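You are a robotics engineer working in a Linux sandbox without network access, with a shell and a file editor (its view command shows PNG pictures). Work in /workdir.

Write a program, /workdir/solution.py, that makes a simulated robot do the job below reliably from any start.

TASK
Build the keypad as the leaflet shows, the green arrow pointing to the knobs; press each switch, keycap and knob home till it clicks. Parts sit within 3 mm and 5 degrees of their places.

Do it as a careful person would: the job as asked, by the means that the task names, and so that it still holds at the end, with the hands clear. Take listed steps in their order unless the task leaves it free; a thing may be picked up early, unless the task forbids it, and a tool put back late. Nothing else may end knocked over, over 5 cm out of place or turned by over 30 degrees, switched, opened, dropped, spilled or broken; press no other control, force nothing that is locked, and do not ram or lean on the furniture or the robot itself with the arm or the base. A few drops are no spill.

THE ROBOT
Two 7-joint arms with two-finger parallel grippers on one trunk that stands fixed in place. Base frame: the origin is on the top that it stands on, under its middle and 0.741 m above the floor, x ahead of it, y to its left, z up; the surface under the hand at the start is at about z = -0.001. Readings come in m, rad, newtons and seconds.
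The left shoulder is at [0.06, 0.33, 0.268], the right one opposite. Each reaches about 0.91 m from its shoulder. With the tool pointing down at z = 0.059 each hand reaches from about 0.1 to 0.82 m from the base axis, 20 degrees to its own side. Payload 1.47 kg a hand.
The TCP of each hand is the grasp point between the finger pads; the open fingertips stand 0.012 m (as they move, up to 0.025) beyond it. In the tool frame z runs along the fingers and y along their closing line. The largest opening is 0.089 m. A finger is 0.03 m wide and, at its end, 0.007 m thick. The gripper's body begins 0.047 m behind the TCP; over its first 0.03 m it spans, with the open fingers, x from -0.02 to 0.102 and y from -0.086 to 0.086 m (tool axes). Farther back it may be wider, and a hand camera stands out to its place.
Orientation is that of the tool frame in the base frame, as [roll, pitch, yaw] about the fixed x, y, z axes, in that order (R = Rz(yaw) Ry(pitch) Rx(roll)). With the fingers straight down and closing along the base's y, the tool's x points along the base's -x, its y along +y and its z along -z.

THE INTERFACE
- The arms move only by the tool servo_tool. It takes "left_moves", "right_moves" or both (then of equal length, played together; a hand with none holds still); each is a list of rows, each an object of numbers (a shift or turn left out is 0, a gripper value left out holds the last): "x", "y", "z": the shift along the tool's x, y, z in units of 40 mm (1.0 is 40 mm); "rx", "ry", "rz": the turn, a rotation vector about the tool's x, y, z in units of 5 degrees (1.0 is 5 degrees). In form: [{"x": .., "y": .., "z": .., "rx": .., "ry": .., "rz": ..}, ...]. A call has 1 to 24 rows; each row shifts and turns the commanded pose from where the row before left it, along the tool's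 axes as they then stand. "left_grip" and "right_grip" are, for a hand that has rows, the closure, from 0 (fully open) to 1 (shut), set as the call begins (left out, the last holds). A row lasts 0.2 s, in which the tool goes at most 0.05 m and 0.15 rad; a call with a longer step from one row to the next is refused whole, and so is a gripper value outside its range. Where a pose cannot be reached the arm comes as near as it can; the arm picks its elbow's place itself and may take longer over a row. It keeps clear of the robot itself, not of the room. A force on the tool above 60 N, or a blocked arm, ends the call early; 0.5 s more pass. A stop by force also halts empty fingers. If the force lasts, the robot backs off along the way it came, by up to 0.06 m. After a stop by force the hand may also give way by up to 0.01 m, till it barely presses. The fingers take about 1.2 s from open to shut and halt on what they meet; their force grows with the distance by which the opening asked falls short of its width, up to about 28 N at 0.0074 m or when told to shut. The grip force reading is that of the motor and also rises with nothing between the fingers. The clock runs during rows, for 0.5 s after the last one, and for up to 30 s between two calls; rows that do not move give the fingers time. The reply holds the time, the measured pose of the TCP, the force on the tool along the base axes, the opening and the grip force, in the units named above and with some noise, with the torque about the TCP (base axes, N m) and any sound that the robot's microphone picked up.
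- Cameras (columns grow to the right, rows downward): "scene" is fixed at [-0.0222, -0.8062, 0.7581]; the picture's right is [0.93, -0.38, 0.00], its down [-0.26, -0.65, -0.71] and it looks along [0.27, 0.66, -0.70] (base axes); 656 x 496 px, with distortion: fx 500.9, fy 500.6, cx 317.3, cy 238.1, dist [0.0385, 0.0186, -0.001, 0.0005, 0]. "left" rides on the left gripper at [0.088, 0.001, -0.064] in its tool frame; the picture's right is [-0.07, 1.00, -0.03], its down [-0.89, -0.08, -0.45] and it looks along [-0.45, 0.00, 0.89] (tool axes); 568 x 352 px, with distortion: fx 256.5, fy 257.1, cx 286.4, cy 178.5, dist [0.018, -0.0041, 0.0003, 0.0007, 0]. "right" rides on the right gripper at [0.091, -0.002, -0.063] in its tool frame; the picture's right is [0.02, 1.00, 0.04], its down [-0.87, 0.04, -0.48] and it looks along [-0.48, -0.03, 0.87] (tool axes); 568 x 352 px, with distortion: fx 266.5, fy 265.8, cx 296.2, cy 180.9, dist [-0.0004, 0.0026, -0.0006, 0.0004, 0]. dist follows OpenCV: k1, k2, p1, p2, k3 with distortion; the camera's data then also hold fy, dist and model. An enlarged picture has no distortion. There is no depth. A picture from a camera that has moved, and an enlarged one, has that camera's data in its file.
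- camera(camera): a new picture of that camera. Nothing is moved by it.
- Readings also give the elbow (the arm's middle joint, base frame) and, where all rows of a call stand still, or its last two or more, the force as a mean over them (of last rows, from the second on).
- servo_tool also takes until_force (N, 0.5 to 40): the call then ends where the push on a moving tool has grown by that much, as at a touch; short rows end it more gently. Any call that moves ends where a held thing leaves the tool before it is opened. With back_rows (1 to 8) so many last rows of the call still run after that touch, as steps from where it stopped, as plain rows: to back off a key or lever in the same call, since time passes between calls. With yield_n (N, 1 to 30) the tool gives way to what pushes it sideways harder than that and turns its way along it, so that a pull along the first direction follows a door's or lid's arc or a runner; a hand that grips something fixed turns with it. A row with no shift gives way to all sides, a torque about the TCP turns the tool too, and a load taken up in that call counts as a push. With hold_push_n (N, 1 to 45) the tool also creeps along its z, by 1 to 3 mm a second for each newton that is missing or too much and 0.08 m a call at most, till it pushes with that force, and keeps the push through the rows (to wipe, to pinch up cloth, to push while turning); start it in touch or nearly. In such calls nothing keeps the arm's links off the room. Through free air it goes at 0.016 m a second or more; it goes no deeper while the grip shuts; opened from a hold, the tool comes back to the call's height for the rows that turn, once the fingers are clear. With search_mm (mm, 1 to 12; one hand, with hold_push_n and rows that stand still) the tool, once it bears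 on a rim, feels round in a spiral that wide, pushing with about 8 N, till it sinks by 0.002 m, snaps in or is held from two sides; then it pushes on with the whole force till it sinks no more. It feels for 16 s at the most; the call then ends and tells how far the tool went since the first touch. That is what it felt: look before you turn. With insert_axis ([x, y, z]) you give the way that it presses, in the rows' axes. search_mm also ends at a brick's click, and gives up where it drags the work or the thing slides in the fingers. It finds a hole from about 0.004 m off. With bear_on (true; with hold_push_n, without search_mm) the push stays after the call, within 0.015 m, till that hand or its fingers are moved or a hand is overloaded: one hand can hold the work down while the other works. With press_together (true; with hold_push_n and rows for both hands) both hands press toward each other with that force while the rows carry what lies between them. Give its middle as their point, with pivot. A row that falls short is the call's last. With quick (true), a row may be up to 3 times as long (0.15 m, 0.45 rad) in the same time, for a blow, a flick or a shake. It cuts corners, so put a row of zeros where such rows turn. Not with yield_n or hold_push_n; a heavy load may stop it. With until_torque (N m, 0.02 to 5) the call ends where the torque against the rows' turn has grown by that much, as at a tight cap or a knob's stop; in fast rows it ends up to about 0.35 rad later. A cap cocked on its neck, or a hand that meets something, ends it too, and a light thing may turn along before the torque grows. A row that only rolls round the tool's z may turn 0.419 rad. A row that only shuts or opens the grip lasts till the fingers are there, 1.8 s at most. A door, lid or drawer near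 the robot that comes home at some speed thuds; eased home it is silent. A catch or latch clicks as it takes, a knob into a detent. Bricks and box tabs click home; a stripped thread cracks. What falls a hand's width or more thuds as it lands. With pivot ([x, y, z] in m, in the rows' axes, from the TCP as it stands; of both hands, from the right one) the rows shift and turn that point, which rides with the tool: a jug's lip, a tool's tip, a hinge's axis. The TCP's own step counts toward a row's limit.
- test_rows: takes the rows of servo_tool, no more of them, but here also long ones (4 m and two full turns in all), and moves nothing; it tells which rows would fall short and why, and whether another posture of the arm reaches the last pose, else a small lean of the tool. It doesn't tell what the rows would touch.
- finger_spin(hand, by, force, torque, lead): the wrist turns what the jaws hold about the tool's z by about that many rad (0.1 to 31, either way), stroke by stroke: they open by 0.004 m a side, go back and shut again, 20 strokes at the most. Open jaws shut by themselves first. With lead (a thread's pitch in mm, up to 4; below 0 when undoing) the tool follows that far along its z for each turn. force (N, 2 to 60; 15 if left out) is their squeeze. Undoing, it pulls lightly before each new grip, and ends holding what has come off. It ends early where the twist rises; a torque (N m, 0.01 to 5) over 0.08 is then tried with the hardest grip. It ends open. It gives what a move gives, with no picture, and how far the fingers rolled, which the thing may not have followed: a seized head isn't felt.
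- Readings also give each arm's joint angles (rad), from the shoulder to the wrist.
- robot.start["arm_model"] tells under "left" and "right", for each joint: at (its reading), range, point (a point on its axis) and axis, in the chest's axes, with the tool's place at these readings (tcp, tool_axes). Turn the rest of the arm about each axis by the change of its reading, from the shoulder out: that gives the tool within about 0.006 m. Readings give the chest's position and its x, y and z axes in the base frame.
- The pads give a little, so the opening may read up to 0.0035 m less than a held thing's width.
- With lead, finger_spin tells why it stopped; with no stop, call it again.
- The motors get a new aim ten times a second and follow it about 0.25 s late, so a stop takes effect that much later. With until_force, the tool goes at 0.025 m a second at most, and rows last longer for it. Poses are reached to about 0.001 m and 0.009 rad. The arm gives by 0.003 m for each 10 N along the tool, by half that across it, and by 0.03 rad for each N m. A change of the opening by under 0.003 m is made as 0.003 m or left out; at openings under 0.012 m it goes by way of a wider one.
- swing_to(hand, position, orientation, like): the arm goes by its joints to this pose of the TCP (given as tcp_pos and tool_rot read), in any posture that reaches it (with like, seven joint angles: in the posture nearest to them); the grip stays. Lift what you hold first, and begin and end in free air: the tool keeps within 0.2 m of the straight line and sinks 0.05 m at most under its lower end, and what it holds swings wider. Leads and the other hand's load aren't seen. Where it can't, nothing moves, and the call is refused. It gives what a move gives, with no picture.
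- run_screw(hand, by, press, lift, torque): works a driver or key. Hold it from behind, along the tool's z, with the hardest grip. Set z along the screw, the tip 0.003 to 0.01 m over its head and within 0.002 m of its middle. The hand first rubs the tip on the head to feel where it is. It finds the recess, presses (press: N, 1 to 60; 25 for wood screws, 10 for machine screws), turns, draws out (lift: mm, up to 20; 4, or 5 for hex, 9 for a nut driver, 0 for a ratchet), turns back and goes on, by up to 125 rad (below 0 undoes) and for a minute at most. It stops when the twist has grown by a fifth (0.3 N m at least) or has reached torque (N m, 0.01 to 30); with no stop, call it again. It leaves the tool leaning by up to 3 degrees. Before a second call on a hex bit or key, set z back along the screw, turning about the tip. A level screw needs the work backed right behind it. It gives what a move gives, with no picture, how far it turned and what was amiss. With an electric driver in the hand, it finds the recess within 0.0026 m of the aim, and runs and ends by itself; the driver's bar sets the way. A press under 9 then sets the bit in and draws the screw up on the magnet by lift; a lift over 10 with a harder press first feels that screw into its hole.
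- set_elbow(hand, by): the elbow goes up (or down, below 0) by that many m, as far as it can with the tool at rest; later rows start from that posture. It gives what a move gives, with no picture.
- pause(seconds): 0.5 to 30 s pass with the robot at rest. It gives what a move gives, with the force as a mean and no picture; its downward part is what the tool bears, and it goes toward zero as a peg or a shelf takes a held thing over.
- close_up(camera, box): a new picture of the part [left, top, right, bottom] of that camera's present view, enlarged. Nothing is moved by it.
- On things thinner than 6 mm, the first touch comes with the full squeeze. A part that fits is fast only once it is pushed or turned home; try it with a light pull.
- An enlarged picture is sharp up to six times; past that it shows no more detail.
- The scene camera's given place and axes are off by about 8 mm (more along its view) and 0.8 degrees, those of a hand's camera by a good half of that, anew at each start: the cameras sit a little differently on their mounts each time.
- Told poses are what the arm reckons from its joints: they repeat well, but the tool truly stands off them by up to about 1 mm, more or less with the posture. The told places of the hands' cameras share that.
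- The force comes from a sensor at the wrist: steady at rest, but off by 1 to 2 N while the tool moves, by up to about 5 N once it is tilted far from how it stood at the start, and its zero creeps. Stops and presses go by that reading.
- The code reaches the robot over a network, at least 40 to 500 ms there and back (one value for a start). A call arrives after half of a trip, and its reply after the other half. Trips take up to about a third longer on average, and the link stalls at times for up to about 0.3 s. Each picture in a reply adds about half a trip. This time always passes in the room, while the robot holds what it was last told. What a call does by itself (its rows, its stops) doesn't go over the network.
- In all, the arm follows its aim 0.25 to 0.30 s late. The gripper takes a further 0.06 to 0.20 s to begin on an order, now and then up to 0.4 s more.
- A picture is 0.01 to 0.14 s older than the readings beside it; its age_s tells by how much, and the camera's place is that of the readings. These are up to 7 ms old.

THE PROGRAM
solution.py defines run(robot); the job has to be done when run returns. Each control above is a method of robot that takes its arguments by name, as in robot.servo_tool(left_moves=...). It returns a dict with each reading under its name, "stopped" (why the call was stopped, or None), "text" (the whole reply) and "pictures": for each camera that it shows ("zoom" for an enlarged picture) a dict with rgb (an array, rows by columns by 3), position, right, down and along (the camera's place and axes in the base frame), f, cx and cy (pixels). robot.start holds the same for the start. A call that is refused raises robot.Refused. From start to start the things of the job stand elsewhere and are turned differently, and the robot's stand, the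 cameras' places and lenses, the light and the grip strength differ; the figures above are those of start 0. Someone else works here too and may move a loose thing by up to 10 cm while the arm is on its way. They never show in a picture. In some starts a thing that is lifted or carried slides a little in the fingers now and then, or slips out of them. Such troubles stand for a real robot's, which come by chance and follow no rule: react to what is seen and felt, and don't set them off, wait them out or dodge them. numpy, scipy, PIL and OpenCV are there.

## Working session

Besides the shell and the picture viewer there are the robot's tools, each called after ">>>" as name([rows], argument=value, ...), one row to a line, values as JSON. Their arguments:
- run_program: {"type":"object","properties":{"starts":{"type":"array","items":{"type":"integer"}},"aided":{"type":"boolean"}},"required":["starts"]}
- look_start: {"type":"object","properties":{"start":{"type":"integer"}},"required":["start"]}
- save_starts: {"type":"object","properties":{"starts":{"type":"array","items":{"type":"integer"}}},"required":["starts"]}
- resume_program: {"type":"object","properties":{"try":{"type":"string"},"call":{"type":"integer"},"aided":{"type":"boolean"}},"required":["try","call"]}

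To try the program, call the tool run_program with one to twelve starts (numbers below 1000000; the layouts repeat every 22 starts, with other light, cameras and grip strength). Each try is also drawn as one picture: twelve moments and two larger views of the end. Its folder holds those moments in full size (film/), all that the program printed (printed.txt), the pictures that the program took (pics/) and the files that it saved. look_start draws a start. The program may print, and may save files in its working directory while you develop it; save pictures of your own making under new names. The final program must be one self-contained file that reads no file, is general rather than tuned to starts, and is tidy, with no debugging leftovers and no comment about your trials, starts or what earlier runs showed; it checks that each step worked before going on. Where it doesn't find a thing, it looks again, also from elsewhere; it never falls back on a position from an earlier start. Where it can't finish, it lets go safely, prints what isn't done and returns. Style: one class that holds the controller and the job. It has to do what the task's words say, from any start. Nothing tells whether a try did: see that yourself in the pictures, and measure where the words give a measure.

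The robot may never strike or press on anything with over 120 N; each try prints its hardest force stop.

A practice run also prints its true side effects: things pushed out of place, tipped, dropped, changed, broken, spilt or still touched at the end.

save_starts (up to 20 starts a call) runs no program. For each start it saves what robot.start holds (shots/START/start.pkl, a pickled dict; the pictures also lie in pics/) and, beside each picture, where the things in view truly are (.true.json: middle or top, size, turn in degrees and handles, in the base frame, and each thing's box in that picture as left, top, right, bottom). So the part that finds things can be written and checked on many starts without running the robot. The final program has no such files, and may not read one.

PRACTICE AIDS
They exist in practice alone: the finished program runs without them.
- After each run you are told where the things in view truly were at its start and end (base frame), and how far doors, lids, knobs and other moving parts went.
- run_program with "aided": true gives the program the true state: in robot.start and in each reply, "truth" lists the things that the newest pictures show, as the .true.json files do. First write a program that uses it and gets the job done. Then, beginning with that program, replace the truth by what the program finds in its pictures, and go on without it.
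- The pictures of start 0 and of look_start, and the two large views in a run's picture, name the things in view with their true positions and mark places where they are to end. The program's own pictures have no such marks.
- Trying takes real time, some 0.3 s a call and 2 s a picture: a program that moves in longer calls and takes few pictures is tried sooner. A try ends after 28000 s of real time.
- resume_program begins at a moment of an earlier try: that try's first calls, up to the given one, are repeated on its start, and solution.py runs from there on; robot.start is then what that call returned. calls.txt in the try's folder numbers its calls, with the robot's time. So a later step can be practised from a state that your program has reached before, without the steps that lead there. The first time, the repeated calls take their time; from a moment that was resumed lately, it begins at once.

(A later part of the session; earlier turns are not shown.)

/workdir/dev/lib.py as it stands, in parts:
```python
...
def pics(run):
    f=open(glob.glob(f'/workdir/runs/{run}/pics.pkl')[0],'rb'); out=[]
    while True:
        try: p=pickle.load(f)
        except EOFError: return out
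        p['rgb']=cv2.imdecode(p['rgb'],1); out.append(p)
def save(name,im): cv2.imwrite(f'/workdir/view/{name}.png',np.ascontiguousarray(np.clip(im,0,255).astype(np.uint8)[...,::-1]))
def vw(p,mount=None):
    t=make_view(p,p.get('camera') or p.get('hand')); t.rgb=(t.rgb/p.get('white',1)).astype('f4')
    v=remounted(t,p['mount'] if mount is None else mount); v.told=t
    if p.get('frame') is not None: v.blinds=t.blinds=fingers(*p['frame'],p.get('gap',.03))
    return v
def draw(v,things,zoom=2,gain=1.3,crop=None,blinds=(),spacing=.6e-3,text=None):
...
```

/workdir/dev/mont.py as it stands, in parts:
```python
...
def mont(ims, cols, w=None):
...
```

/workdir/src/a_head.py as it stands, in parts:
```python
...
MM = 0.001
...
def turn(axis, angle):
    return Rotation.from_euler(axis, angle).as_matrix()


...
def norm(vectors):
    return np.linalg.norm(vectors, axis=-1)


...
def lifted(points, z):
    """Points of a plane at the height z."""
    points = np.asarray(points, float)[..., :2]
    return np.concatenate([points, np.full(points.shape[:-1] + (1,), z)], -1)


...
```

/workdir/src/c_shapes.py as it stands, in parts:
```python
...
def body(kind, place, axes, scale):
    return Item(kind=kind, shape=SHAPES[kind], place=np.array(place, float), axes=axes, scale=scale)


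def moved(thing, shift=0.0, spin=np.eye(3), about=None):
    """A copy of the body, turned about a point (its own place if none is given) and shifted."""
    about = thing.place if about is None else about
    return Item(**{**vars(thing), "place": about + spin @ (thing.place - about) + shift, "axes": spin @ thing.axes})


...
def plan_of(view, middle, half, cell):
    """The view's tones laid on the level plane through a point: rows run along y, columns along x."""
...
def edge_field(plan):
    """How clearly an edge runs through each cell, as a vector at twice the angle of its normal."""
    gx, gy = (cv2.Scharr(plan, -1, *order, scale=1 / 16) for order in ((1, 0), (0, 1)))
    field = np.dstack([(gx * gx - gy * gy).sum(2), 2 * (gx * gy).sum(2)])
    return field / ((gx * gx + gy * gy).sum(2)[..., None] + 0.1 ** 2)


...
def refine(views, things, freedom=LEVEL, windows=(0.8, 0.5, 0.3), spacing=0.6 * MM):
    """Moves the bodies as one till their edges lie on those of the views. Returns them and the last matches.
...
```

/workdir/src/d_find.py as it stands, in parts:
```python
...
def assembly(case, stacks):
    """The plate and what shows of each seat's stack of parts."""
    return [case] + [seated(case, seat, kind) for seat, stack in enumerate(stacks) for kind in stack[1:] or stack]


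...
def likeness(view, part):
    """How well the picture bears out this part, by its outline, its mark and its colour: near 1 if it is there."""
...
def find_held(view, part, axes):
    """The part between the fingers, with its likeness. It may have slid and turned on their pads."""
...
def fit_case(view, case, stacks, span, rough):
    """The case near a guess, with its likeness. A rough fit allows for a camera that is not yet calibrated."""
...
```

>>> run_program(starts=[24,26,43], aided=true)

```text
start 24: the program ran to its end; ended at 1321 s after 681 calls; force stops 0; side effects: none; picture: runs/015_start24/film.png
truly, at the start (base frame, m): keypad case middle [0.181, 0.074, 0.016], turned -10.0 degrees; key switch middle [0.411, 0.144, 0.006], turned 36.0 degrees; black keycap middle [0.336, -0.02, 0.005], turned 102.0 degrees; key switch middle [0.249, 0.521, 0.006], turned -69.0 degrees; green keycap middle [0.281, -0.063, 0.005], turned 136.0 degrees; key switch middle [0.314, 0.168, 0.006], turned 64.0 degrees; white keycap middle [0.342, -0.171, 0.005], turned -82.0 degrees; key switch middle [0.339, 0.066, 0.006], turned 33.0 degrees; yellow keycap middle [0.384, -0.007, 0.005], turned 82.0 degrees; key switch middle [0.304, 0.127, 0.006], turned 51.0 degrees; purple keycap middle [0.38, -0.122, 0.005], turned -49.0 degrees; key switch middle [0.171, 0.22, 0.006], turned 53.0 degrees; blue keycap middle [0.284, -0.124, 0.005], turned -143.0 degrees; key switch middle [0.372, 0.158, 0.006], turned 5.0 degrees; red keycap middle [0.258, -0.314, 0.005], turned -111.0 degrees; brass knob middle [0.463, -0.277, 0.006], turned -156.0 degrees
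truly, at the end (base frame, m): keypad case middle [0.107, 0.086, 0.016], turned -8.0 degrees; key switch middle [0.07, 0.068, 0.024], turned 82.0 degrees; black keycap middle [0.063, 0.114, 0.034], turned -98.0 degrees; key switch middle [0.095, 0.064, 0.024], turned -98.0 degrees; green keycap middle [0.089, 0.111, 0.034], turned -10.0 degrees; key switch middle [0.063, 0.114, 0.024], turned 82.0 degrees; white keycap middle [0.343, 0.098, 0.005], turned -8.0 degrees; key switch middle [0.044, 0.071, 0.024], turned -8.0 degrees; yellow keycap middle [0.384, -0.007, 0.005], turned 82.0 degrees; key switch middle [0.089, 0.111, 0.024], turned 82.0 degrees; purple keycap middle [0.38, -0.122, 0.005], turned -49.0 degrees; key switch middle [0.12, 0.06, 0.024], turned 82.0 degrees; blue keycap middle [0.284, -0.124, 0.005], turned -143.0 degrees; key switch middle [0.114, 0.107, 0.024], turned -8.0 degrees; brass knob middle [0.408, -0.161, 0.006], turned 117.0 degrees; leaflet middle [0.583, 0.181, 0.123], turned -72.0 degrees

start 26: the program ran to its end; ended at 1660 s after 922 calls; force stops 1, the hardest at 60 N; side effects: none; picture: runs/015_start26/film.png
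truly, at the start (base frame, m): keypad case middle [0.36, -0.145, 0.012], turned -67.0 degrees; key switch middle [0.368, 0.041, 0.003], turned 162.0 degrees; blue keycap middle [0.398, -0.367, 0.001], turned 62.0 degrees; key switch middle [0.183, 0.268, 0.003], turned 176.0 degrees; green keycap middle [0.202, -0.098, 0.001], turned -167.0 degrees; key switch middle [0.412, 0.002, 0.003], turned -74.0 degrees; purple keycap middle [0.518, -0.372, 0.001], turned 156.0 degrees; key switch middle [0.431, 0.052, 0.003], turned -64.0 degrees; yellow keycap middle [0.3, -0.323, 0.001], turned 97.0 degrees; key switch middle [0.342, -0.022, 0.003], turned -69.0 degrees; red keycap middle [0.386, -0.292, 0.001], turned -100.0 degrees; key switch middle [0.226, 0.115, 0.003], turned -137.0 degrees; white keycap middle [0.313, 0.016, 0.001], turned 15.0 degrees; key switch middle [0.1, 0.168, 0.003], turned 0.0 degrees; black keycap middle [0.492, -0.275, 0.001], turned 107.0 degrees; brass knob middle [0.261, -0.214, 0.003], turned -90.0 degrees
truly, at the end (base frame, m): keypad case middle [0.301, -0.04, 0.012], turned -43.0 degrees; key switch middle [0.281, 0.008, 0.02], turned -43.0 degrees; blue keycap middle [0.281, 0.008, 0.03], turned -133.0 degrees; key switch middle [0.279, -0.051, 0.02], turned -132.0 degrees; green keycap middle [0.3, -0.009, 0.03], turned -42.0 degrees; key switch middle [0.318, -0.026, 0.02], turned -43.0 degrees; purple keycap middle [0.319, 0.307, 0.001], turned 134.0 degrees; key switch middle [0.242, -0.017, 0.02], turned -42.0 degrees; yellow keycap middle [0.3, -0.323, 0.001], turned 97.0 degrees; red keycap middle [0.386, -0.292, 0.001], turned -100.0 degrees; key switch middle [0.26, -0.034, 0.02], turned -132.0 degrees; white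 keycap middle [0.32, 0.024, 0.001], turned 28.0 degrees; key switch middle [0.297, -0.068, 0.02], turned -43.0 degrees; black keycap middle [0.492, -0.275, 0.001], turned 107.0 degrees; brass knob middle [0.261, -0.214, 0.003], turned -90.0 degrees; brass knob middle [0.192, -0.04, 0.003], turned 101.0 degrees

start 43: the program ran to its end; ended at 60 s after 42 calls; force stops 0; side effects: none; picture: runs/015_start43/film.png
truly, at the start (base frame, m): keypad case middle [0.353, 0.035, 0.008], turned 18.0 degrees; key switch middle [0.188, 0.223, -0.001], turned 20.0 degrees; purple keycap middle [0.302, -0.081, -0.003], turned -95.0 degrees; key switch middle [0.255, -0.027, -0.001], turned 97.0 degrees; green keycap middle [0.38, -0.236, -0.003], turned 10.0 degrees; key switch middle [0.261, -0.093, -0.001], turned 143.0 degrees; black keycap middle [0.484, -0.062, -0.003], turned -92.0 degrees; key switch middle [0.451, 0.201, -0.001], turned -19.0 degrees; yellow keycap middle [0.401, -0.133, -0.003], turned -8.0 degrees; key switch middle [0.387, 0.23, -0.001], turned -77.0 degrees; white keycap middle [0.212, -0.038, -0.003], turned -60.0 degrees; key switch middle [0.415, 0.17, -0.001], turned 77.0 degrees; red keycap middle [0.364, -0.097, -0.003], turned 157.0 degrees; key switch middle [0.458, 0.301, -0.001], turned -110.0 degrees; blue keycap middle [0.525, -0.254, -0.003], turned 112.0 degrees; brass knob middle [0.423, -0.217, -0.001], turned 176.0 degrees
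truly, at the end (base frame, m): keypad case middle [0.353, 0.035, 0.008], turned 18.0 degrees; key switch middle [0.188, 0.223, -0.001], turned 20.0 degrees; purple keycap middle [0.302, -0.081, -0.003], turned -95.0 degrees; key switch middle [0.255, -0.027, -0.001], turned 97.0 degrees; green keycap middle [0.38, -0.236, -0.003], turned 10.0 degrees; key switch middle [0.261, -0.093, -0.001], turned 143.0 degrees; black keycap middle [0.484, -0.062, -0.003], turned -92.0 degrees; key switch middle [0.451, 0.201, -0.001], turned -19.0 degrees; yellow keycap middle [0.401, -0.133, -0.003], turned -8.0 degrees; key switch middle [0.387, 0.23, -0.001], turned -77.0 degrees; white keycap middle [0.212, -0.038, -0.003], turned -60.0 degrees; key switch middle [0.415, 0.17, -0.001], turned 77.0 degrees; red keycap middle [0.364, -0.097, -0.003], turned 157.0 degrees; key switch middle [0.458, 0.301, -0.001], turned -110.0 degrees; blue keycap middle [0.525, -0.254, -0.003], turned 112.0 degrees; brass knob middle [0.423, -0.217, -0.001], turned 176.0 degrees
```

```bash
cd /workdir; grep -h "SETBACK\|fit_mount\|CAL" runs/015_start43/log.txt; grep -B1 "PRESS\|SETBACK" runs/015_start24/log.txt | grep "PRESS\|SETBACK\|press" | cut -d'|' -f1 | sed 's#insert/press##; s/  # press //' | cut -c1-190 | head -50
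```

```text
CAL left
SETBACK calibrate the case is not where it was
CAL left
SETBACK calibrate the case is not where it was
CAL left
SETBACK calibrate the case is not where it was
114  l t126 [139.4 103.1 23.9 -10.2 -0.3] F -1.3 2.2 2.8 g13.3 went: [-0.0007, 0.0015, -0.0059] heard: snap SANK 
PRESS click True switch from 0.4 0.0 9.0 to -0.0 0.2 -1.3
133  l t150 [165.5 97.9 23.3 -10.6 -0.3] F -0.4 1.3 1.5 g13.6 went: [0.0001, -0.0007, -0.0008] heard: snap SANK 
PRESS click True switch from -0.8 0.0 8.0 to 0.5 -0.4 -0.1
151  l t176 [191.7 93.7 23.4 -11.2 -0.5] F -1.5 1.3 1.8 g13.6 went: [0.0014, 0.0012, -0.001] heard: snap SANK 
PRESS click True switch from 0.3 -0.3 9.0 to 1.1 0.8 -0.6
167  l t199 [121.1 61.1 23.1 -11.0 0.0] F -1.2 2.6 2.3 g13.6 went: [-0.0008, 0.0012, -0.0058] heard: snap SANK 
PRESS click True switch from 0.2 -0.0 8.2 to -0.3 -0.5 -0.7
185  l t225 [146.5 56.8 23.2 -11.3 0.1] F -1.3 2.0 2.5 g13.6 went: [-0.0009, 0.0022, -0.0058] heard: snap SANK 
PRESS click True switch from -0.0 0.3 9.0 to -0.5 1.4 -0.4
202  l t250 [173.3 51.2 23.1 -11.2 -0.3] F -1.3 1.1 1.5 g13.6 went: [-0.0003, 0.0003, -0.0008] heard: snap SANK 
PRESS click True switch from -0.4 0.3 8.2 to -0.6 0.2 -0.8
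222  r t279 [198.5 45.8 23.3 -11.4 0.0] F -1.2 -1.9 2.2 g13.6 went: [-0.0001, -0.0003, -0.0008] heard: snap SANK 
PRESS click True switch from 0.0 -0.2 8.1 to -0.3 -0.2 -0.1
SETBACK fit the black could not be taken where it was seen
251  l t333 [145.2 105.1 29.6 -11.4 -0.2] F 0.7 -2.4 1.5 g17.7 
PRESS click False black from -0.5 -0.1 8.5 to -1.4 2.8 1.2
257  l t355 [143.9 108.9 29.6 -12.1 -0.4] F 1.1 -2.1 3.8 g17.7 
PRESS click False black from -0.3 0.3 8.2 to -2.9 0.8 0.9
263  l t376 [143.5 113.7 29.6 -12.0 -0.7] F 1.2 -1.8 1.5 g17.7 
PRESS click False black from -0.1 0.4 7.2 to -1.5 3.3 1.2
SETBACK fit the black did not go home
286  l t423 [143.2 111.8 29.4 -15.1 0.2] F 1.1 -1.3 -1.2 g17.7 
PRESS click False black from -0.3 0.1 8.4 to -0.6 -3.3 1.5
292  l t445 [141.9 113.3 29.1 -14.8 -0.2] F 1.1 -2.4 2.6 g17.7 
PRESS click False black from 0.2 0.4 7.4 to -2.1 0.5 0.9
300  l t467 [142.6 119.6 29.2 -15.9 -0.3] F 0.1 -2.2 1.7 g17.7 
PRESS click False black from 0.0 0.0 9.0 to -1.0 3.9 1.0
SETBACK fit the black did not go home
324  l t504 [141.9 123.7 28.1 161.6 0.3] F -1.4 2.0 -2.1 g17.7 went: [0.0, 0.0024, -0.0033] heard: snap SANK 
PRESS click True black from 0.3 -0.2 7.8 to 0.9 -2.2 0.0
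345  r t558 [163.8 113.1 29.4 162.5 0.0] F 2.6 2.0 4.7 g17.7 
PRESS click False green from -0.3 -0.1 8.7 to 0.1 2.8 1.6
354  r t581 [158.7 109.0 29.6 164.2 -0.3] F 2.6 0.9 3.9 g17.7 
PRESS click False green from 0.0 0.5 7.6 to 1.9 2.7 1.6
362  r t604 [152.3 108.8 29.4 164.2 -0.3] F 1.9 0.1 3.8 g17.7 
PRESS click False green from -0.2 -0.7 7.7 to 3.8 -0.1 1.5
SETBACK fit the green did not go home
393  r t658 [150.5 105.2 29.7 165.8 0.6] F 1.5 2.3 3.3 g17.7 
PRESS click False green from -0.2 -0.3 8.4 to -0.1 2.9 1.7
401  r t681 [145.0 100.6 29.4 167.8 0.1] F 1.6 2.0 2.1 g17.7 
PRESS click False green from 0.2 0.4 8.9 to 3.1 3.1 1.4
409  r t704 [142.0 102.0 29.5 168.2 0.3] F -0.7 0.9 0.4 g17.7 
PRESS click False green from -0.5 0.3 8.0 to 1.7 -2.0 1.5
SETBACK fit the green did not go home
SETBACK fit the green could not be taken where it was seen
446  l t783 [137.5 103.1 29.3 167.8 0.3] F -0.4 -2.4 1.1 g17.7 
PRESS click False green from 0.2 -0.1 8.4 to 3.4 -0.1 1.4
452  l t804 [135.8 107.6 29.4 167.6 0.1] F -0.8 -2.0 1.5 g17.7 
PRESS click False green from 0.0 -0.3 8.6 to 1.0 -3.5 1.5
```

```bash
cd /workdir && cut -d'|' -f1 runs/015_start43/log.txt | head -42 | cut -c1-120; echo; grep -B7 -A2 "60 N\|stopped" runs/015_start26/log.txt | cut -d'|' -f1 | cut -c1-260 | head -40
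```

```text
1 pic build/read_leaflet 
2 pic build/read_leaflet 
3 pic build/read_leaflet 
  # fit_case plate [351.1 43.0 20.4] yaw 18.4 like 0.89 seen 9
  # fit_case plate [349.5 43.3 23.7] yaw -161.3 like 0.46 seen 9
  # fit_case plate [768.8 115.7 21.8] yaw -92.9 tip 2 like 0.47 seen 9
  # fit_case plate [771.6 111.7 18.8] yaw 84.3 like 0.39 seen 9
CAL left
5 sight_case/travel l t6 [362.4 24.9 70.5 165.3 0.0] F -0.2 0.4 -0.4 g0.0 
6 pic calibrate/sight_case 
  # fit_case plate [351.2 39.1 12.5] yaw 18.4 like 0.88 seen 9
8 sight_case/travel l t9 [332.0 29.0 135.1 -134.4 0.1] F -0.2 0.2 -0.3 g0.0 
9 pic calibrate/sight_case 
  # fit_case plate [347.4 35.7 14.6] yaw 18.5 like 0.88 seen 9
11 sight_case/travel l t12 [321.7 55.1 70.0 -74.9 -0.4] F -0.1 0.3 -0.2 g0.0 
12 pic calibrate/sight_case 
  # fit_case plate [349.6 29.6 16.8] yaw 18.2 like 0.39 seen 9
  # fit_case plate [349.5 29.8 16.7] yaw 18.2 like 0.42 seen 9
  # fit_case plate [345.0 27.3 18.5] yaw -162.7 tip 2 like 0.31 seen 9
  # fit_case plate [310.9 144.3 21.0] yaw 102.9 like 0.28 seen 3
  # fit_case plate [310.3 149.1 14.6] yaw -77.9 like 0.32 seen 2
14 survey/travel r t16 [281.3 -121.8 194.8 -167.6 0.0] F 0.2 0.1 0.2 g0.0 
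15 pic seek_case/survey 
  # fit_case plate [356.0 43.5 18.0] yaw 19.4 like 0.76 seen 9
SETBACK calibrate the case is not where it was
CAL left
17 sight_case/travel l t21 [365.6 24.9 70.8 166.2 -0.2] F -0.3 0.2 -0.4 g0.0 
18 pic calibrate/sight_case 
  # fit_case plate [351.3 39.1 12.3] yaw 18.4 like 0.87 seen 9
20 travel/make_room r t27 [291.4 -229.0 179.7 24.8 0.2] F 0.0 -0.2 0.1 g0.0 
21 travel/make_room r t31 [300.4 -330.1 165.4 -134.7 -0.3] F 0.3 -0.1 0.1 g0.0 
23 sight_case/travel l t34 [333.9 29.4 134.5 -134.4 -0.2] F -0.4 0.2 -0.3 g0.0 
24 pic calibrate/sight_case 
  # fit_case plate [347.7 35.8 14.6] yaw 18.5 like 0.89 seen 9
26 sight_case/travel l t38 [321.0 53.4 69.6 -74.1 0.0] F -0.1 0.3 -0.2 g0.0 
27 pic calibrate/sight_case 
  # fit_case plate [349.4 29.4 17.0] yaw 18.3 like 0.41 seen 9
  # fit_case plate [344.8 26.9 18.7] yaw -162.7 tip 2 like 0.33 seen 9
  # fit_case plate [349.4 30.2 17.0] yaw 19.7 like 0.34 seen 9
  # fit_case plate [309.5 141.2 20.7] yaw 105.2 like 0.13 seen 3
  # fit_case plate [308.1 142.9 18.9] yaw -77.9 like 0.29 seen 2
29 survey/travel r t45 [448.8 -191.1 194.4 22.0 -0.4] F -0.2 0.0 -0.1 g0.0 

816 insert/press l t1440 [319.9 -67.2 25.5 -53.9 -0.4] F 0.1 -0.3 2.6 g17.3 
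  # press PRESS click False purple from -0.3 0.3 8.1 to -1.1 2.6 1.3
817 insert/feel l t1441 [319.3 -66.2 26.6 -53.9 -0.6] F -0.1 -0.3 0.5 g17.3 TOUCH 
818 insert/rise l t1442 [319.6 -65.9 65.5 -53.9 -0.7] F -0.9 0.0 0.4 g17.3 
PUTDOWN left
820 put_down/travel l t1447 [278.7 311.5 65.6 36.3 -0.3] F -0.7 -0.2 0.3 g17.3 
821 pic fit/put_down 
822 put_down/feel l t1451 [278.8 312.1 -4.6 36.8 -0.3] F -0.7 0.0 0.4 g17.3 stopped in row 17 (left hand): the force on the tool passed its limit at 60 N (the readings are from after the stop); the commanded pose is now the measured one 
823 let_go/set_opening l t1452 [279.1 312.2 -4.1 36.8 -0.3] F -0.7 0.0 0.5 g22.7 
824 let_go/rise l t1454 [279.0 312.3 65.3 36.8 -0.3] F -0.7 -0.1 0.2 g22.7 
```

```bash
cd /workdir && grep -h "PRESS click True\|SETBACK\|PARTS" runs/015_start26/log.txt | sed 's/  # press //' | uniq -c | cut -c1-120 | head -30; grep -h -B6 "could not be taken" runs/015_start24/log.txt | cut -d'|' -f1 | cut -c1-120 | head -24
```

```text
      1   # seek_parts PARTS missing {}
      1 SETBACK put_down there is no room to put the switch down
      1 SETBACK fit the switch did not go home
      1 PRESS click True switch from -0.2 0.1 8.7 to -0.5 0.9 -0.2
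      1 PRESS click True switch from 0.2 0.1 8.2 to 0.1 0.4 -0.3
      1 PRESS click True switch from -0.3 -0.3 8.4 to -0.6 0.2 -0.8
      1 PRESS click True switch from -0.2 0.5 8.6 to 2.5 2.4 -0.3
      1 PRESS click True switch from -0.7 -0.2 8.7 to -0.6 0.2 -0.7
      1 PRESS click True switch from -0.0 0.2 8.3 to -0.4 0.3 -0.7
      1 PRESS click True switch from 0.4 -0.0 8.3 to -1.2 0.3 -0.9
      1 SETBACK fit the blue did not go home
      1 SETBACK fit the blue could not be taken where it was seen
      1 SETBACK fit the blue did not go home
      1 SETBACK fit the case has moved
      1 SETBACK fit the blue did not go home
      1 PRESS click True blue from -0.5 0.7 7.5 to -2.4 -0.6 -5.9
      4 SETBACK fit the green did not go home
      1 SETBACK fit the case has moved
      1 PRESS click True green from 0.6 0.5 7.6 to -0.7 1.4 -5.6
      2 SETBACK fit the purple could not be taken where it was seen
      3 SETBACK fit the purple did not go home
      1 SETBACK fit the purple could not be taken where it was seen
      1 SETBACK fit the case has moved
      1 SETBACK fit the purple did not go home
  # find_part black [335.5 -20.2 -3.0] yaw 11.9 like 0.99
228 pick/feel r t289 [335.8 -20.6 -1.1 11.8 0.0] F -0.2 0.3 0.5 g25.7 TOUCH 
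229 pick/rise r t291 [335.2 -20.1 69.0 11.8 0.1] F 0.0 0.4 0.0 g25.7 
230 pic fetch/pick 
231 pic pick/take_stock 
  # find_part black [335.5 -20.1 -3.0] yaw 12.0 like 0.99
SETBACK fit the black could not be taken where it was seen
--
  # find_part green [492.7 -211.7 -3.0] yaw -10.6 like 0.97
423 pick/feel r t724 [493.0 -211.2 -1.2 169.6 0.0] F -0.6 0.9 1.1 g23.9 TOUCH 
424 pick/rise r t726 [493.1 -211.3 69.2 169.5 0.0] F -0.4 0.6 -0.1 g23.9 
425 pic fetch/pick 
426 pic pick/take_stock 
  # find_part green [492.6 -211.9 -3.0] yaw -10.8 like 0.99
SETBACK fit the green could not be taken where it was seen
--
570 pick/feel l t1080 [289.3 -196.1 -1.4 80.1 0.0] F -0.7 0.6 -0.7 g23.9 TOUCH 
571 pick/rise l t1082 [288.7 -196.8 69.2 80.1 0.0] F -0.7 0.7 -1.0 g23.9 
572 pic fetch/pick 
573 pic pick/take_stock 
574 pic pick/take_stock 
  # find_part white [289.2 -196.5 -3.0] yaw 80.4 like 0.78
SETBACK fit the white could not be taken where it was seen
--
```

```bash
cd /workdir && cat > dev/t1.py <<'EOF'
exec(open('dev/lib.py').read())
P={p['n']:p for p in pics('015_start43')}; ims=[]
for n in(6,12):
    p=P[n]; v=vw(p); c=fit_case(v,body('plate',(.349,.033,.019),turn('z',np.radians(18.4)),.96),p['stacks'],.02,True)
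    print(c.likeness,c.scale); ims.append(draw(v,assembly(c,p['stacks']),zoom=1.7,spacing=.0012,gain=1))
save('a',mont(ims,2))
P=pics('015_start24'); print(P[50]['table'],P[50]['scale'],[(t['foot_top_z'],t['size'][2]) for t in P[0]['truth']+P[5]['truth']])
EOF
python dev/t1.py; grep -h "touch_plate/feel\|fit_mount" runs/015_start2[46]/log.txt | cut -d'|' -f1
```

```text
0.88666534 0.9023999999999999
0.35703912 0.9023999999999999
-0.00296492079102844 0.9785997441435683 [([-0.002, 0.034], 0.036), ([-0.002, 0.015], 0.017), ([-0.002, 0.012], 0.014), ([-0.002, 0.015], 0.017), ([-0.002, 0.012], 0.014), ([-0.002, 0.015], 0.017), ([-0.002, 0.012], 0.014), ([-0.002, 0.015], 0.017), ([-0.002, 0.012], 0.014), ([-0.002, 0.015], 0.017), ([-0.002, 0.012], 0.014), ([-0.002, 0.015], 0.017), ([-0.002, 0.012], 0.014), ([-0.002, 0.015], 0.017), ([-0.002, 0.012], 0.014), ([-0.002, 0.015], 0.017), ([-0.002, 0.034], 0.036), ([-0.002, 0.015], 0.017), ([-0.002, 0.012], 0.014), ([-0.002, 0.015], 0.017), ([-0.002, 0.012], 0.014), ([-0.002, 0.015], 0.017), ([-0.002, 0.012], 0.014), ([-0.002, 0.015], 0.017), ([-0.002, 0.012], 0.014), ([-0.002, 0.015], 0.017), ([-0.002, 0.012], 0.014), ([-0.002, 0.015], 0.017), ([-0.002, 0.012], 0.014), ([-0.002, 0.015], 0.017), ([-0.002, 0.012], 0.014), ([-0.002, 0.015], 0.017)]
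  # fit_mount [-1.7 3.5 0.6 -12.4 4.0 11.6] plate [180.8 73.3 20.2] yaw -10.5 s 0.9760 dis 0.26 n 6
27 touch_plate/feel l t36 [209.7 67.8 21.4 79.5 0.2] F 0.0 0.5 1.1 g0.0 TOUCH 
  # fit_mount [-1.6 4.0 -0.5 -12.4 3.9 11.7] plate [180.8 73.3 21.4] yaw -10.5 s 0.9761 dis 0.26 n 6
  # fit_mount [-0.8 2.8 1.9 -10.1 -5.4 -2.6] plate [180.9 73.8 30.5] yaw -10.1 s 0.9811 dis 0.18 n 6
52 touch_plate/feel r t72 [209.4 68.8 21.6 -55.1 0.0] F -0.3 0.1 0.5 g0.0 TOUCH 
  # fit_mount [-1.6 4.0 -0.9 -12.5 3.9 11.7] plate [180.9 73.3 21.4] yaw -10.5 s 0.9786 dis 0.30 n 6
  # fit_mount [-1.4 -1.7 10.0 -10.0 -5.3 -2.9] plate [180.9 73.8 21.6] yaw -10.1 s 0.9786 dis 0.23 n 6
  # fit_mount [2.5 1.2 0.8 0.5 -0.7 -3.1] plate [360.5 -144.8 17.8] yaw -66.9 s 0.9690 dis 0.16 n 6
24 touch_plate/feel l t33 [360.6 -145.1 17.7 67.9 0.0] F -0.3 0.1 0.8 g0.0 TOUCH 
  # fit_mount [2.5 1.2 0.9 0.5 -0.7 -3.1] plate [360.5 -144.8 17.7] yaw -66.9 s 0.9690 dis 0.16 n 6
  # fit_mount [-0.7 -1.8 -2.7 -1.5 -12.3 6.1] plate [360.6 -144.3 14.9] yaw -67.0 s 0.9635 dis 0.26 n 6
49 touch_plate/feel r t68 [361.1 -144.0 17.8 -112.1 -0.1] F -0.5 0.1 0.5 g0.0 TOUCH 
  # fit_mount [2.5 1.1 1.4 0.5 -0.7 -3.2] plate [360.5 -144.7 17.7] yaw -66.9 s 0.9662 dis 0.18 n 6
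  # fit_mount [-0.6 -0.5 -5.9 -1.6 -12.5 6.5] plate [360.6 -144.4 17.8] yaw -67.1 s 0.9662 dis 0.27 n 6
```

```bash
cd /workdir && cat > dev/t1.py <<'EOF'
exec(open('dev/lib.py').read())
ims=[]
for run in('015_start26','015_start24'):
  for p in pics(run):
    if p['who'].endswith('put_down') and len(ims)<24:
        v=vw(p); tcp,ax=p['frame']; pl=lifted(tcp+ax@p['held'][1],p['table']); plan,_,shown=plan_of(v,pl,.03,MM)
        im=cv2.resize((np.exp(plan)-12).astype('u1'),(150,150)); cv2.putText(im,'%d %.3f'%(p['n'],(norm(edge_field(plan))>.5)[shown].mean()),(3,14),0,.45,(255,255,0),1); ims.append(im)
save('a',mont(ims,8))
EOF
python dev/t1.py; grep -h find_held runs/015_start24/log.txt | head -24 | cut -c15-; grep -h find_held runs/015_start2[46]/log.txt | awk '{print $3,$NF}' | sort | awk '{if($1!=k){printf "\n%s:",$1;k=$1;n=0} if(n++<8)printf " %s",$2}'
```

```text
switch d[-0.9 -0.1 0.5] r[-0.1 1.5 0.1] like 0.91
switch d[-0.1 0.1 0.1] r[-0.1 0.8 0.1] like 0.86
switch d[-0.5 -0.0 0.3] r[-0.2 1.8 -0.1] like 0.90
switch d[0.3 0.2 -0.8] r[-0.1 1.1 -0.2] like 0.83
switch d[-0.8 0.2 0.7] r[-0.2 1.8 -0.0] like 0.89
switch d[0.5 -0.2 -1.1] r[-0.1 1.0 -0.3] like 0.89
switch d[-0.3 -0.1 0.1] r[-0.3 1.2 -0.1] like 0.88
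switch d[-0.2 0.2 -0.2] r[-0.1 1.1 -0.1] like 0.84
switch d[-0.3 0.2 0.2] r[-0.1 1.5 0.0] like 0.89
switch d[0.0 -0.1 -0.5] r[-0.0 0.9 -0.1] like 0.86
switch d[-0.7 -0.3 0.5] r[-0.1 1.6 -0.2] like 0.90
switch d[0.5 0.4 -0.9] r[-0.1 0.8 -0.2] like 0.84
switch d[-0.5 -0.2 0.4] r[0.0 1.5 -0.3] like 0.92
switch d[0.2 0.2 -1.0] r[0.0 0.7 -0.3] like 0.93
black d[-0.6 0.4 -0.1] r[-0.6 0.6 0.2] like 1.00
black d[0.2 -0.4 -0.1] r[-0.2 0.6 0.0] like 0.99
black d[-0.2 0.2 0.1] r[-0.5 0.5 0.1] like 0.99
black d[0.2 -0.5 -0.0] r[-0.3 0.6 -0.1] like 0.92
black d[-0.3 -0.0 -0.5] r[-0.2 0.7 0.1] like 1.00
black d[0.0 -0.2 0.4] r[-0.4 0.6 -0.0] like 0.96
black d[-0.3 -0.1 0.1] r[-0.2 0.6 -0.1] like 0.92
black d[-0.2 0.7 0.2] r[-0.5 0.4 0.2] like 0.96
black d[0.3 -0.5 -0.0] r[-0.3 0.5 -0.1] like 0.93
black d[-0.5 0.0 -0.3] r[-0.3 0.5 0.0] like 0.86

black: 0.83 0.86 0.92 0.92 0.93 0.96 0.96 0.99
blue: 0.97 0.98 0.98 0.99 0.99 0.99 0.99 0.99
green: 0.79 0.80 0.86 0.88 0.88 0.90 0.91 0.93
purple: 0.88 0.88 0.89 0.89 0.89 0.89 0.89 0.90
switch: 0.83 0.84 0.84 0.86 0.86 0.86 0.88 0.88
white: 0.91 0.93 0.95 0.96 0.96 0.96 0.96 0.96
```

View /workdir/view/a.png

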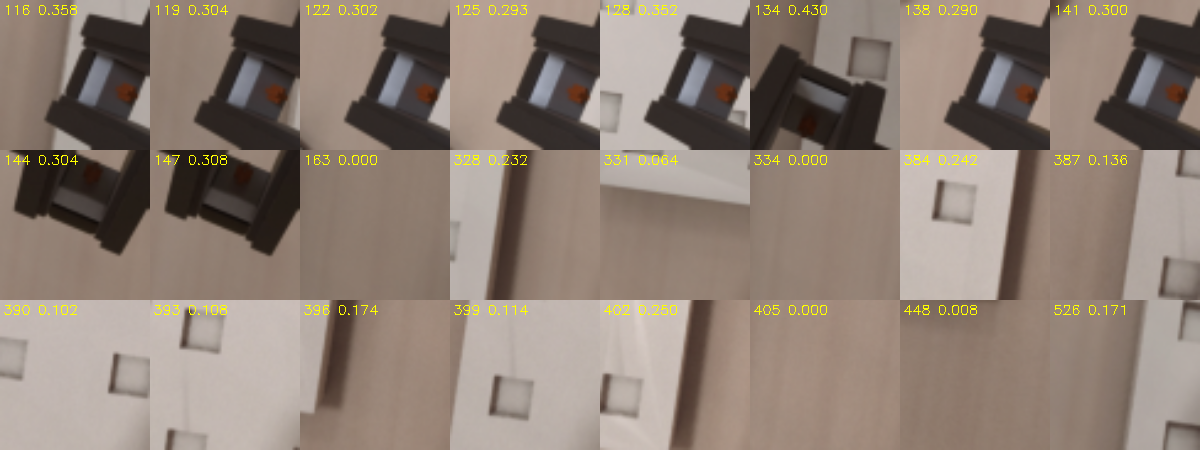

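```bash
cd /workdir && sed -n '/STEP 0 switch/,/^116 /p' runs/015_start26/log.txt | head -48 | cut -d'|' -f1 | grep -v " pic " | cut -c1-150; grep -h find_part runs/015_start24/log.txt | grep white | cut -c14- | head -12
```

```text
STEP 0 switch n 99 cpu 12
101 fetch/travel r t106 [368.3 41.2 65.1 -17.9 -0.1] F -0.6 -0.1 0.4 g20.8 
  # find_part switch [367.9 41.8 -6.4] yaw 71.7 like 0.95
103 pick/feel r t110 [368.2 41.3 3.4 -18.4 -0.1] F -0.8 0.3 0.4 g20.8 
104 pick/settle r t111 [368.1 40.9 2.1 -18.4 -0.1] F -0.5 0.3 0.3 g20.8 
105 pick/set_opening r t113 [368.1 40.9 2.1 -18.4 -0.1] F -0.3 0.0 0.4 g13.1 
106 pick/rise r t114 [368.2 41.7 66.1 -18.4 -0.1] F -0.4 0.1 0.2 g13.1 
108 insert/travel r t117 [362.2 -93.0 65.2 22.8 -0.1] F -0.7 0.1 0.1 g13.1 
  # find_held switch d[-6.8 -0.2 5.9] r[-0.2 -32.5 -0.2] like 0.86
  # fit_case plate [360.8 -144.3 17.7] yaw -67.1 like 0.96 seen 7
PUTDOWN right
112 travel/make_room l t120 [267.3 449.9 164.1 30.0 0.1] F 0.0 0.1 0.4 g0.0 
114 put_down/travel r t124 [249.6 148.6 66.5 124.8 2.2] F -0.4 0.4 0.2 g13.1 
115 put_down/travel r t128 [269.1 188.9 73.8 -157.6 32.4] F -1.6 0.2 0.0 g13.1 
STEP 0 switch n 147 cpu 14
149 insert/travel r t173 [363.8 -91.6 74.4 22.4 32.2] F 0.5 0.0 0.8 g13.1 
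  # find_held switch d[6.8 -0.1 -5.5] r[0.4 34.0 0.1] like 0.89
  # fit_case plate [360.7 -144.4 18.1] yaw -67.1 like 0.91 seen 8
PUTDOWN right
152 test put_down/travel right hand would fall short: row 3, 4, 5, 6 (row 3: joint 6, 7 at its end (1 is at the shoulder); short by 0.014 m and 0.471 
153 test put_down/travel right hand would fall short: row 3, 4, 5, 6 (row 3: joint 6, 7 at its end (1 is at the shoulder); short by 0.007 m and 0.576 
154 test put_down/travel right hand would fall short: row 3, 4, 5, 6 (row 3: joint 1, 7 at its end (1 is at the shoulder); short by 0.006 m and 0.122 
  # travel FAILED right 384.9 57.5 2.5 -157.3 -1.5
155 test put_down/travel right hand would fall short: row 3, 4, 5, 6 (row 3: joint 6, 7 at its end (1 is at the shoulder); short by 0.03 m and 0.314 r
156 test put_down/travel right hand would fall short: row 2, 3, 4, 5, 6 (row 2: joint 1, 7 at its end (1 is at the shoulder); short by 0.02 m and 0.17
157 test put_down/travel right hand would fall short: row 5, 6, 7 (row 5: joint 6, 7 at its end (1 is at the shoulder); short by 0.063 m and 0.785 rad
  # travel FAILED right 397.8 106.1 2.5 -157.3 -1.5
158 test put_down/travel right hand would fall short: row 3, 4, 5, 6 (row 3: joint 6, 7 at its end (1 is at the shoulder); short by 0.038 m and 0.663 
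159 test put_down/travel right hand would fall short: row 3, 4, 5, 6 (row 3: joint 1, 7 at its end (1 is at the shoulder); short by 0.043 m and 0.489 
161 put_down/travel r t181 [474.3 -15.7 73.8 122.7 6.7] F -0.2 0.0 0.2 g13.1 
162 put_down/travel r t185 [404.2 178.2 66.8 -156.9 -1.7] F -0.3 -0.1 0.4 g13.1 
164 put_down/feel r t189 [405.0 176.7 2.4 -157.5 -1.6] F -0.6 0.2 0.8 g13.1 TOUCH 
165 let_go/set_opening r t190 [405.0 176.7 2.3 -157.5 -1.6] F -0.5 0.1 0.7 g19.2 
166 let_go/rise r t192 [405.7 176.7 66.0 -157.5 -1.7] F -0.2 -0.1 0.4 g19.2 
SETBACK fit the switch did not go home
STEP 0 switch n 166 cpu 15
168 fetch/travel r t194 [404.4 178.3 65.6 -156.8 0.3] F -0.4 -0.3 0.3 g22.4 
  # find_part switch [405.4 177.1 -6.4] yaw 22.6 like 0.95
170 pick/feel r t198 [404.7 177.5 1.6 -157.3 0.3] F -0.4 -0.1 0.4 g22.4 
171 pick/settle r t198 [406.0 176.9 2.8 -157.3 0.2] F -0.4 0.1 0.2 g22.4 
 white [340.4 -172.9 -3.0] yaw 6.8 like 0.76
 white [342.7 -171.4 -3.0] yaw 8.0 like 0.88
 white [424.0 29.9 -3.0] yaw 79.6 like 0.87
 white [289.3 -196.5 -3.0] yaw 80.3 like 0.77
 white [289.2 -196.5 -3.0] yaw 80.4 like 0.78
 white [290.4 -195.7 -3.0] yaw 80.5 like 0.90
 white [290.3 -195.9 -3.0] yaw 80.9 like 0.81
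 white [289.6 -196.6 -3.0] yaw 80.4 like 0.95
 white [289.4 -196.3 -3.0] yaw 80.5 like 0.90
 white [289.3 -195.7 -3.0] yaw 81.0 like 0.93
 white [289.3 -195.6 -3.0] yaw 81.0 like 0.92
 white [289.9 -195.0 -3.0] yaw 80.9 like 0.93
```

```bash
cd /workdir && cat >> dev/lib.py <<'EOF'
def carried(p):
    tcp,ax=p['frame']; return moved(body(*p['held'],p['scale']),tcp,ax,np.zeros(3))
EOF
cat > dev/t1.py <<'EOF'
exec(open('dev/lib.py').read())
P={p['n']:p for p in pics('015_start26')}; p=P[109]; v=vw(p); b=carried(p); ax=p['frame'][1]
fr=np.vstack([np.hstack([ax.T*[[2*MM],[.5*MM],[2*MM]],np.zeros((3,3))]),np.hstack([np.zeros((3,3)),ax.T*[[.01],[.05],[.01]]])])
(d,),_=refine([v],[b],fr,(1.2,.8,.5,.3)); f=find_held(v,b,ax)
print(likeness(v,b),likeness(v,d),f.likeness,(d.place-b.place)@ax*1000)
save('a',mont([draw(v,[x],zoom=2,gain=2,crop=460) for x in(b,d,f)],3))
EOF
python dev/t1.py
```

```text
0.26403120575900824 0.6722453270656787 0.8665652 [ 0.044 -0.354  0.243]
```

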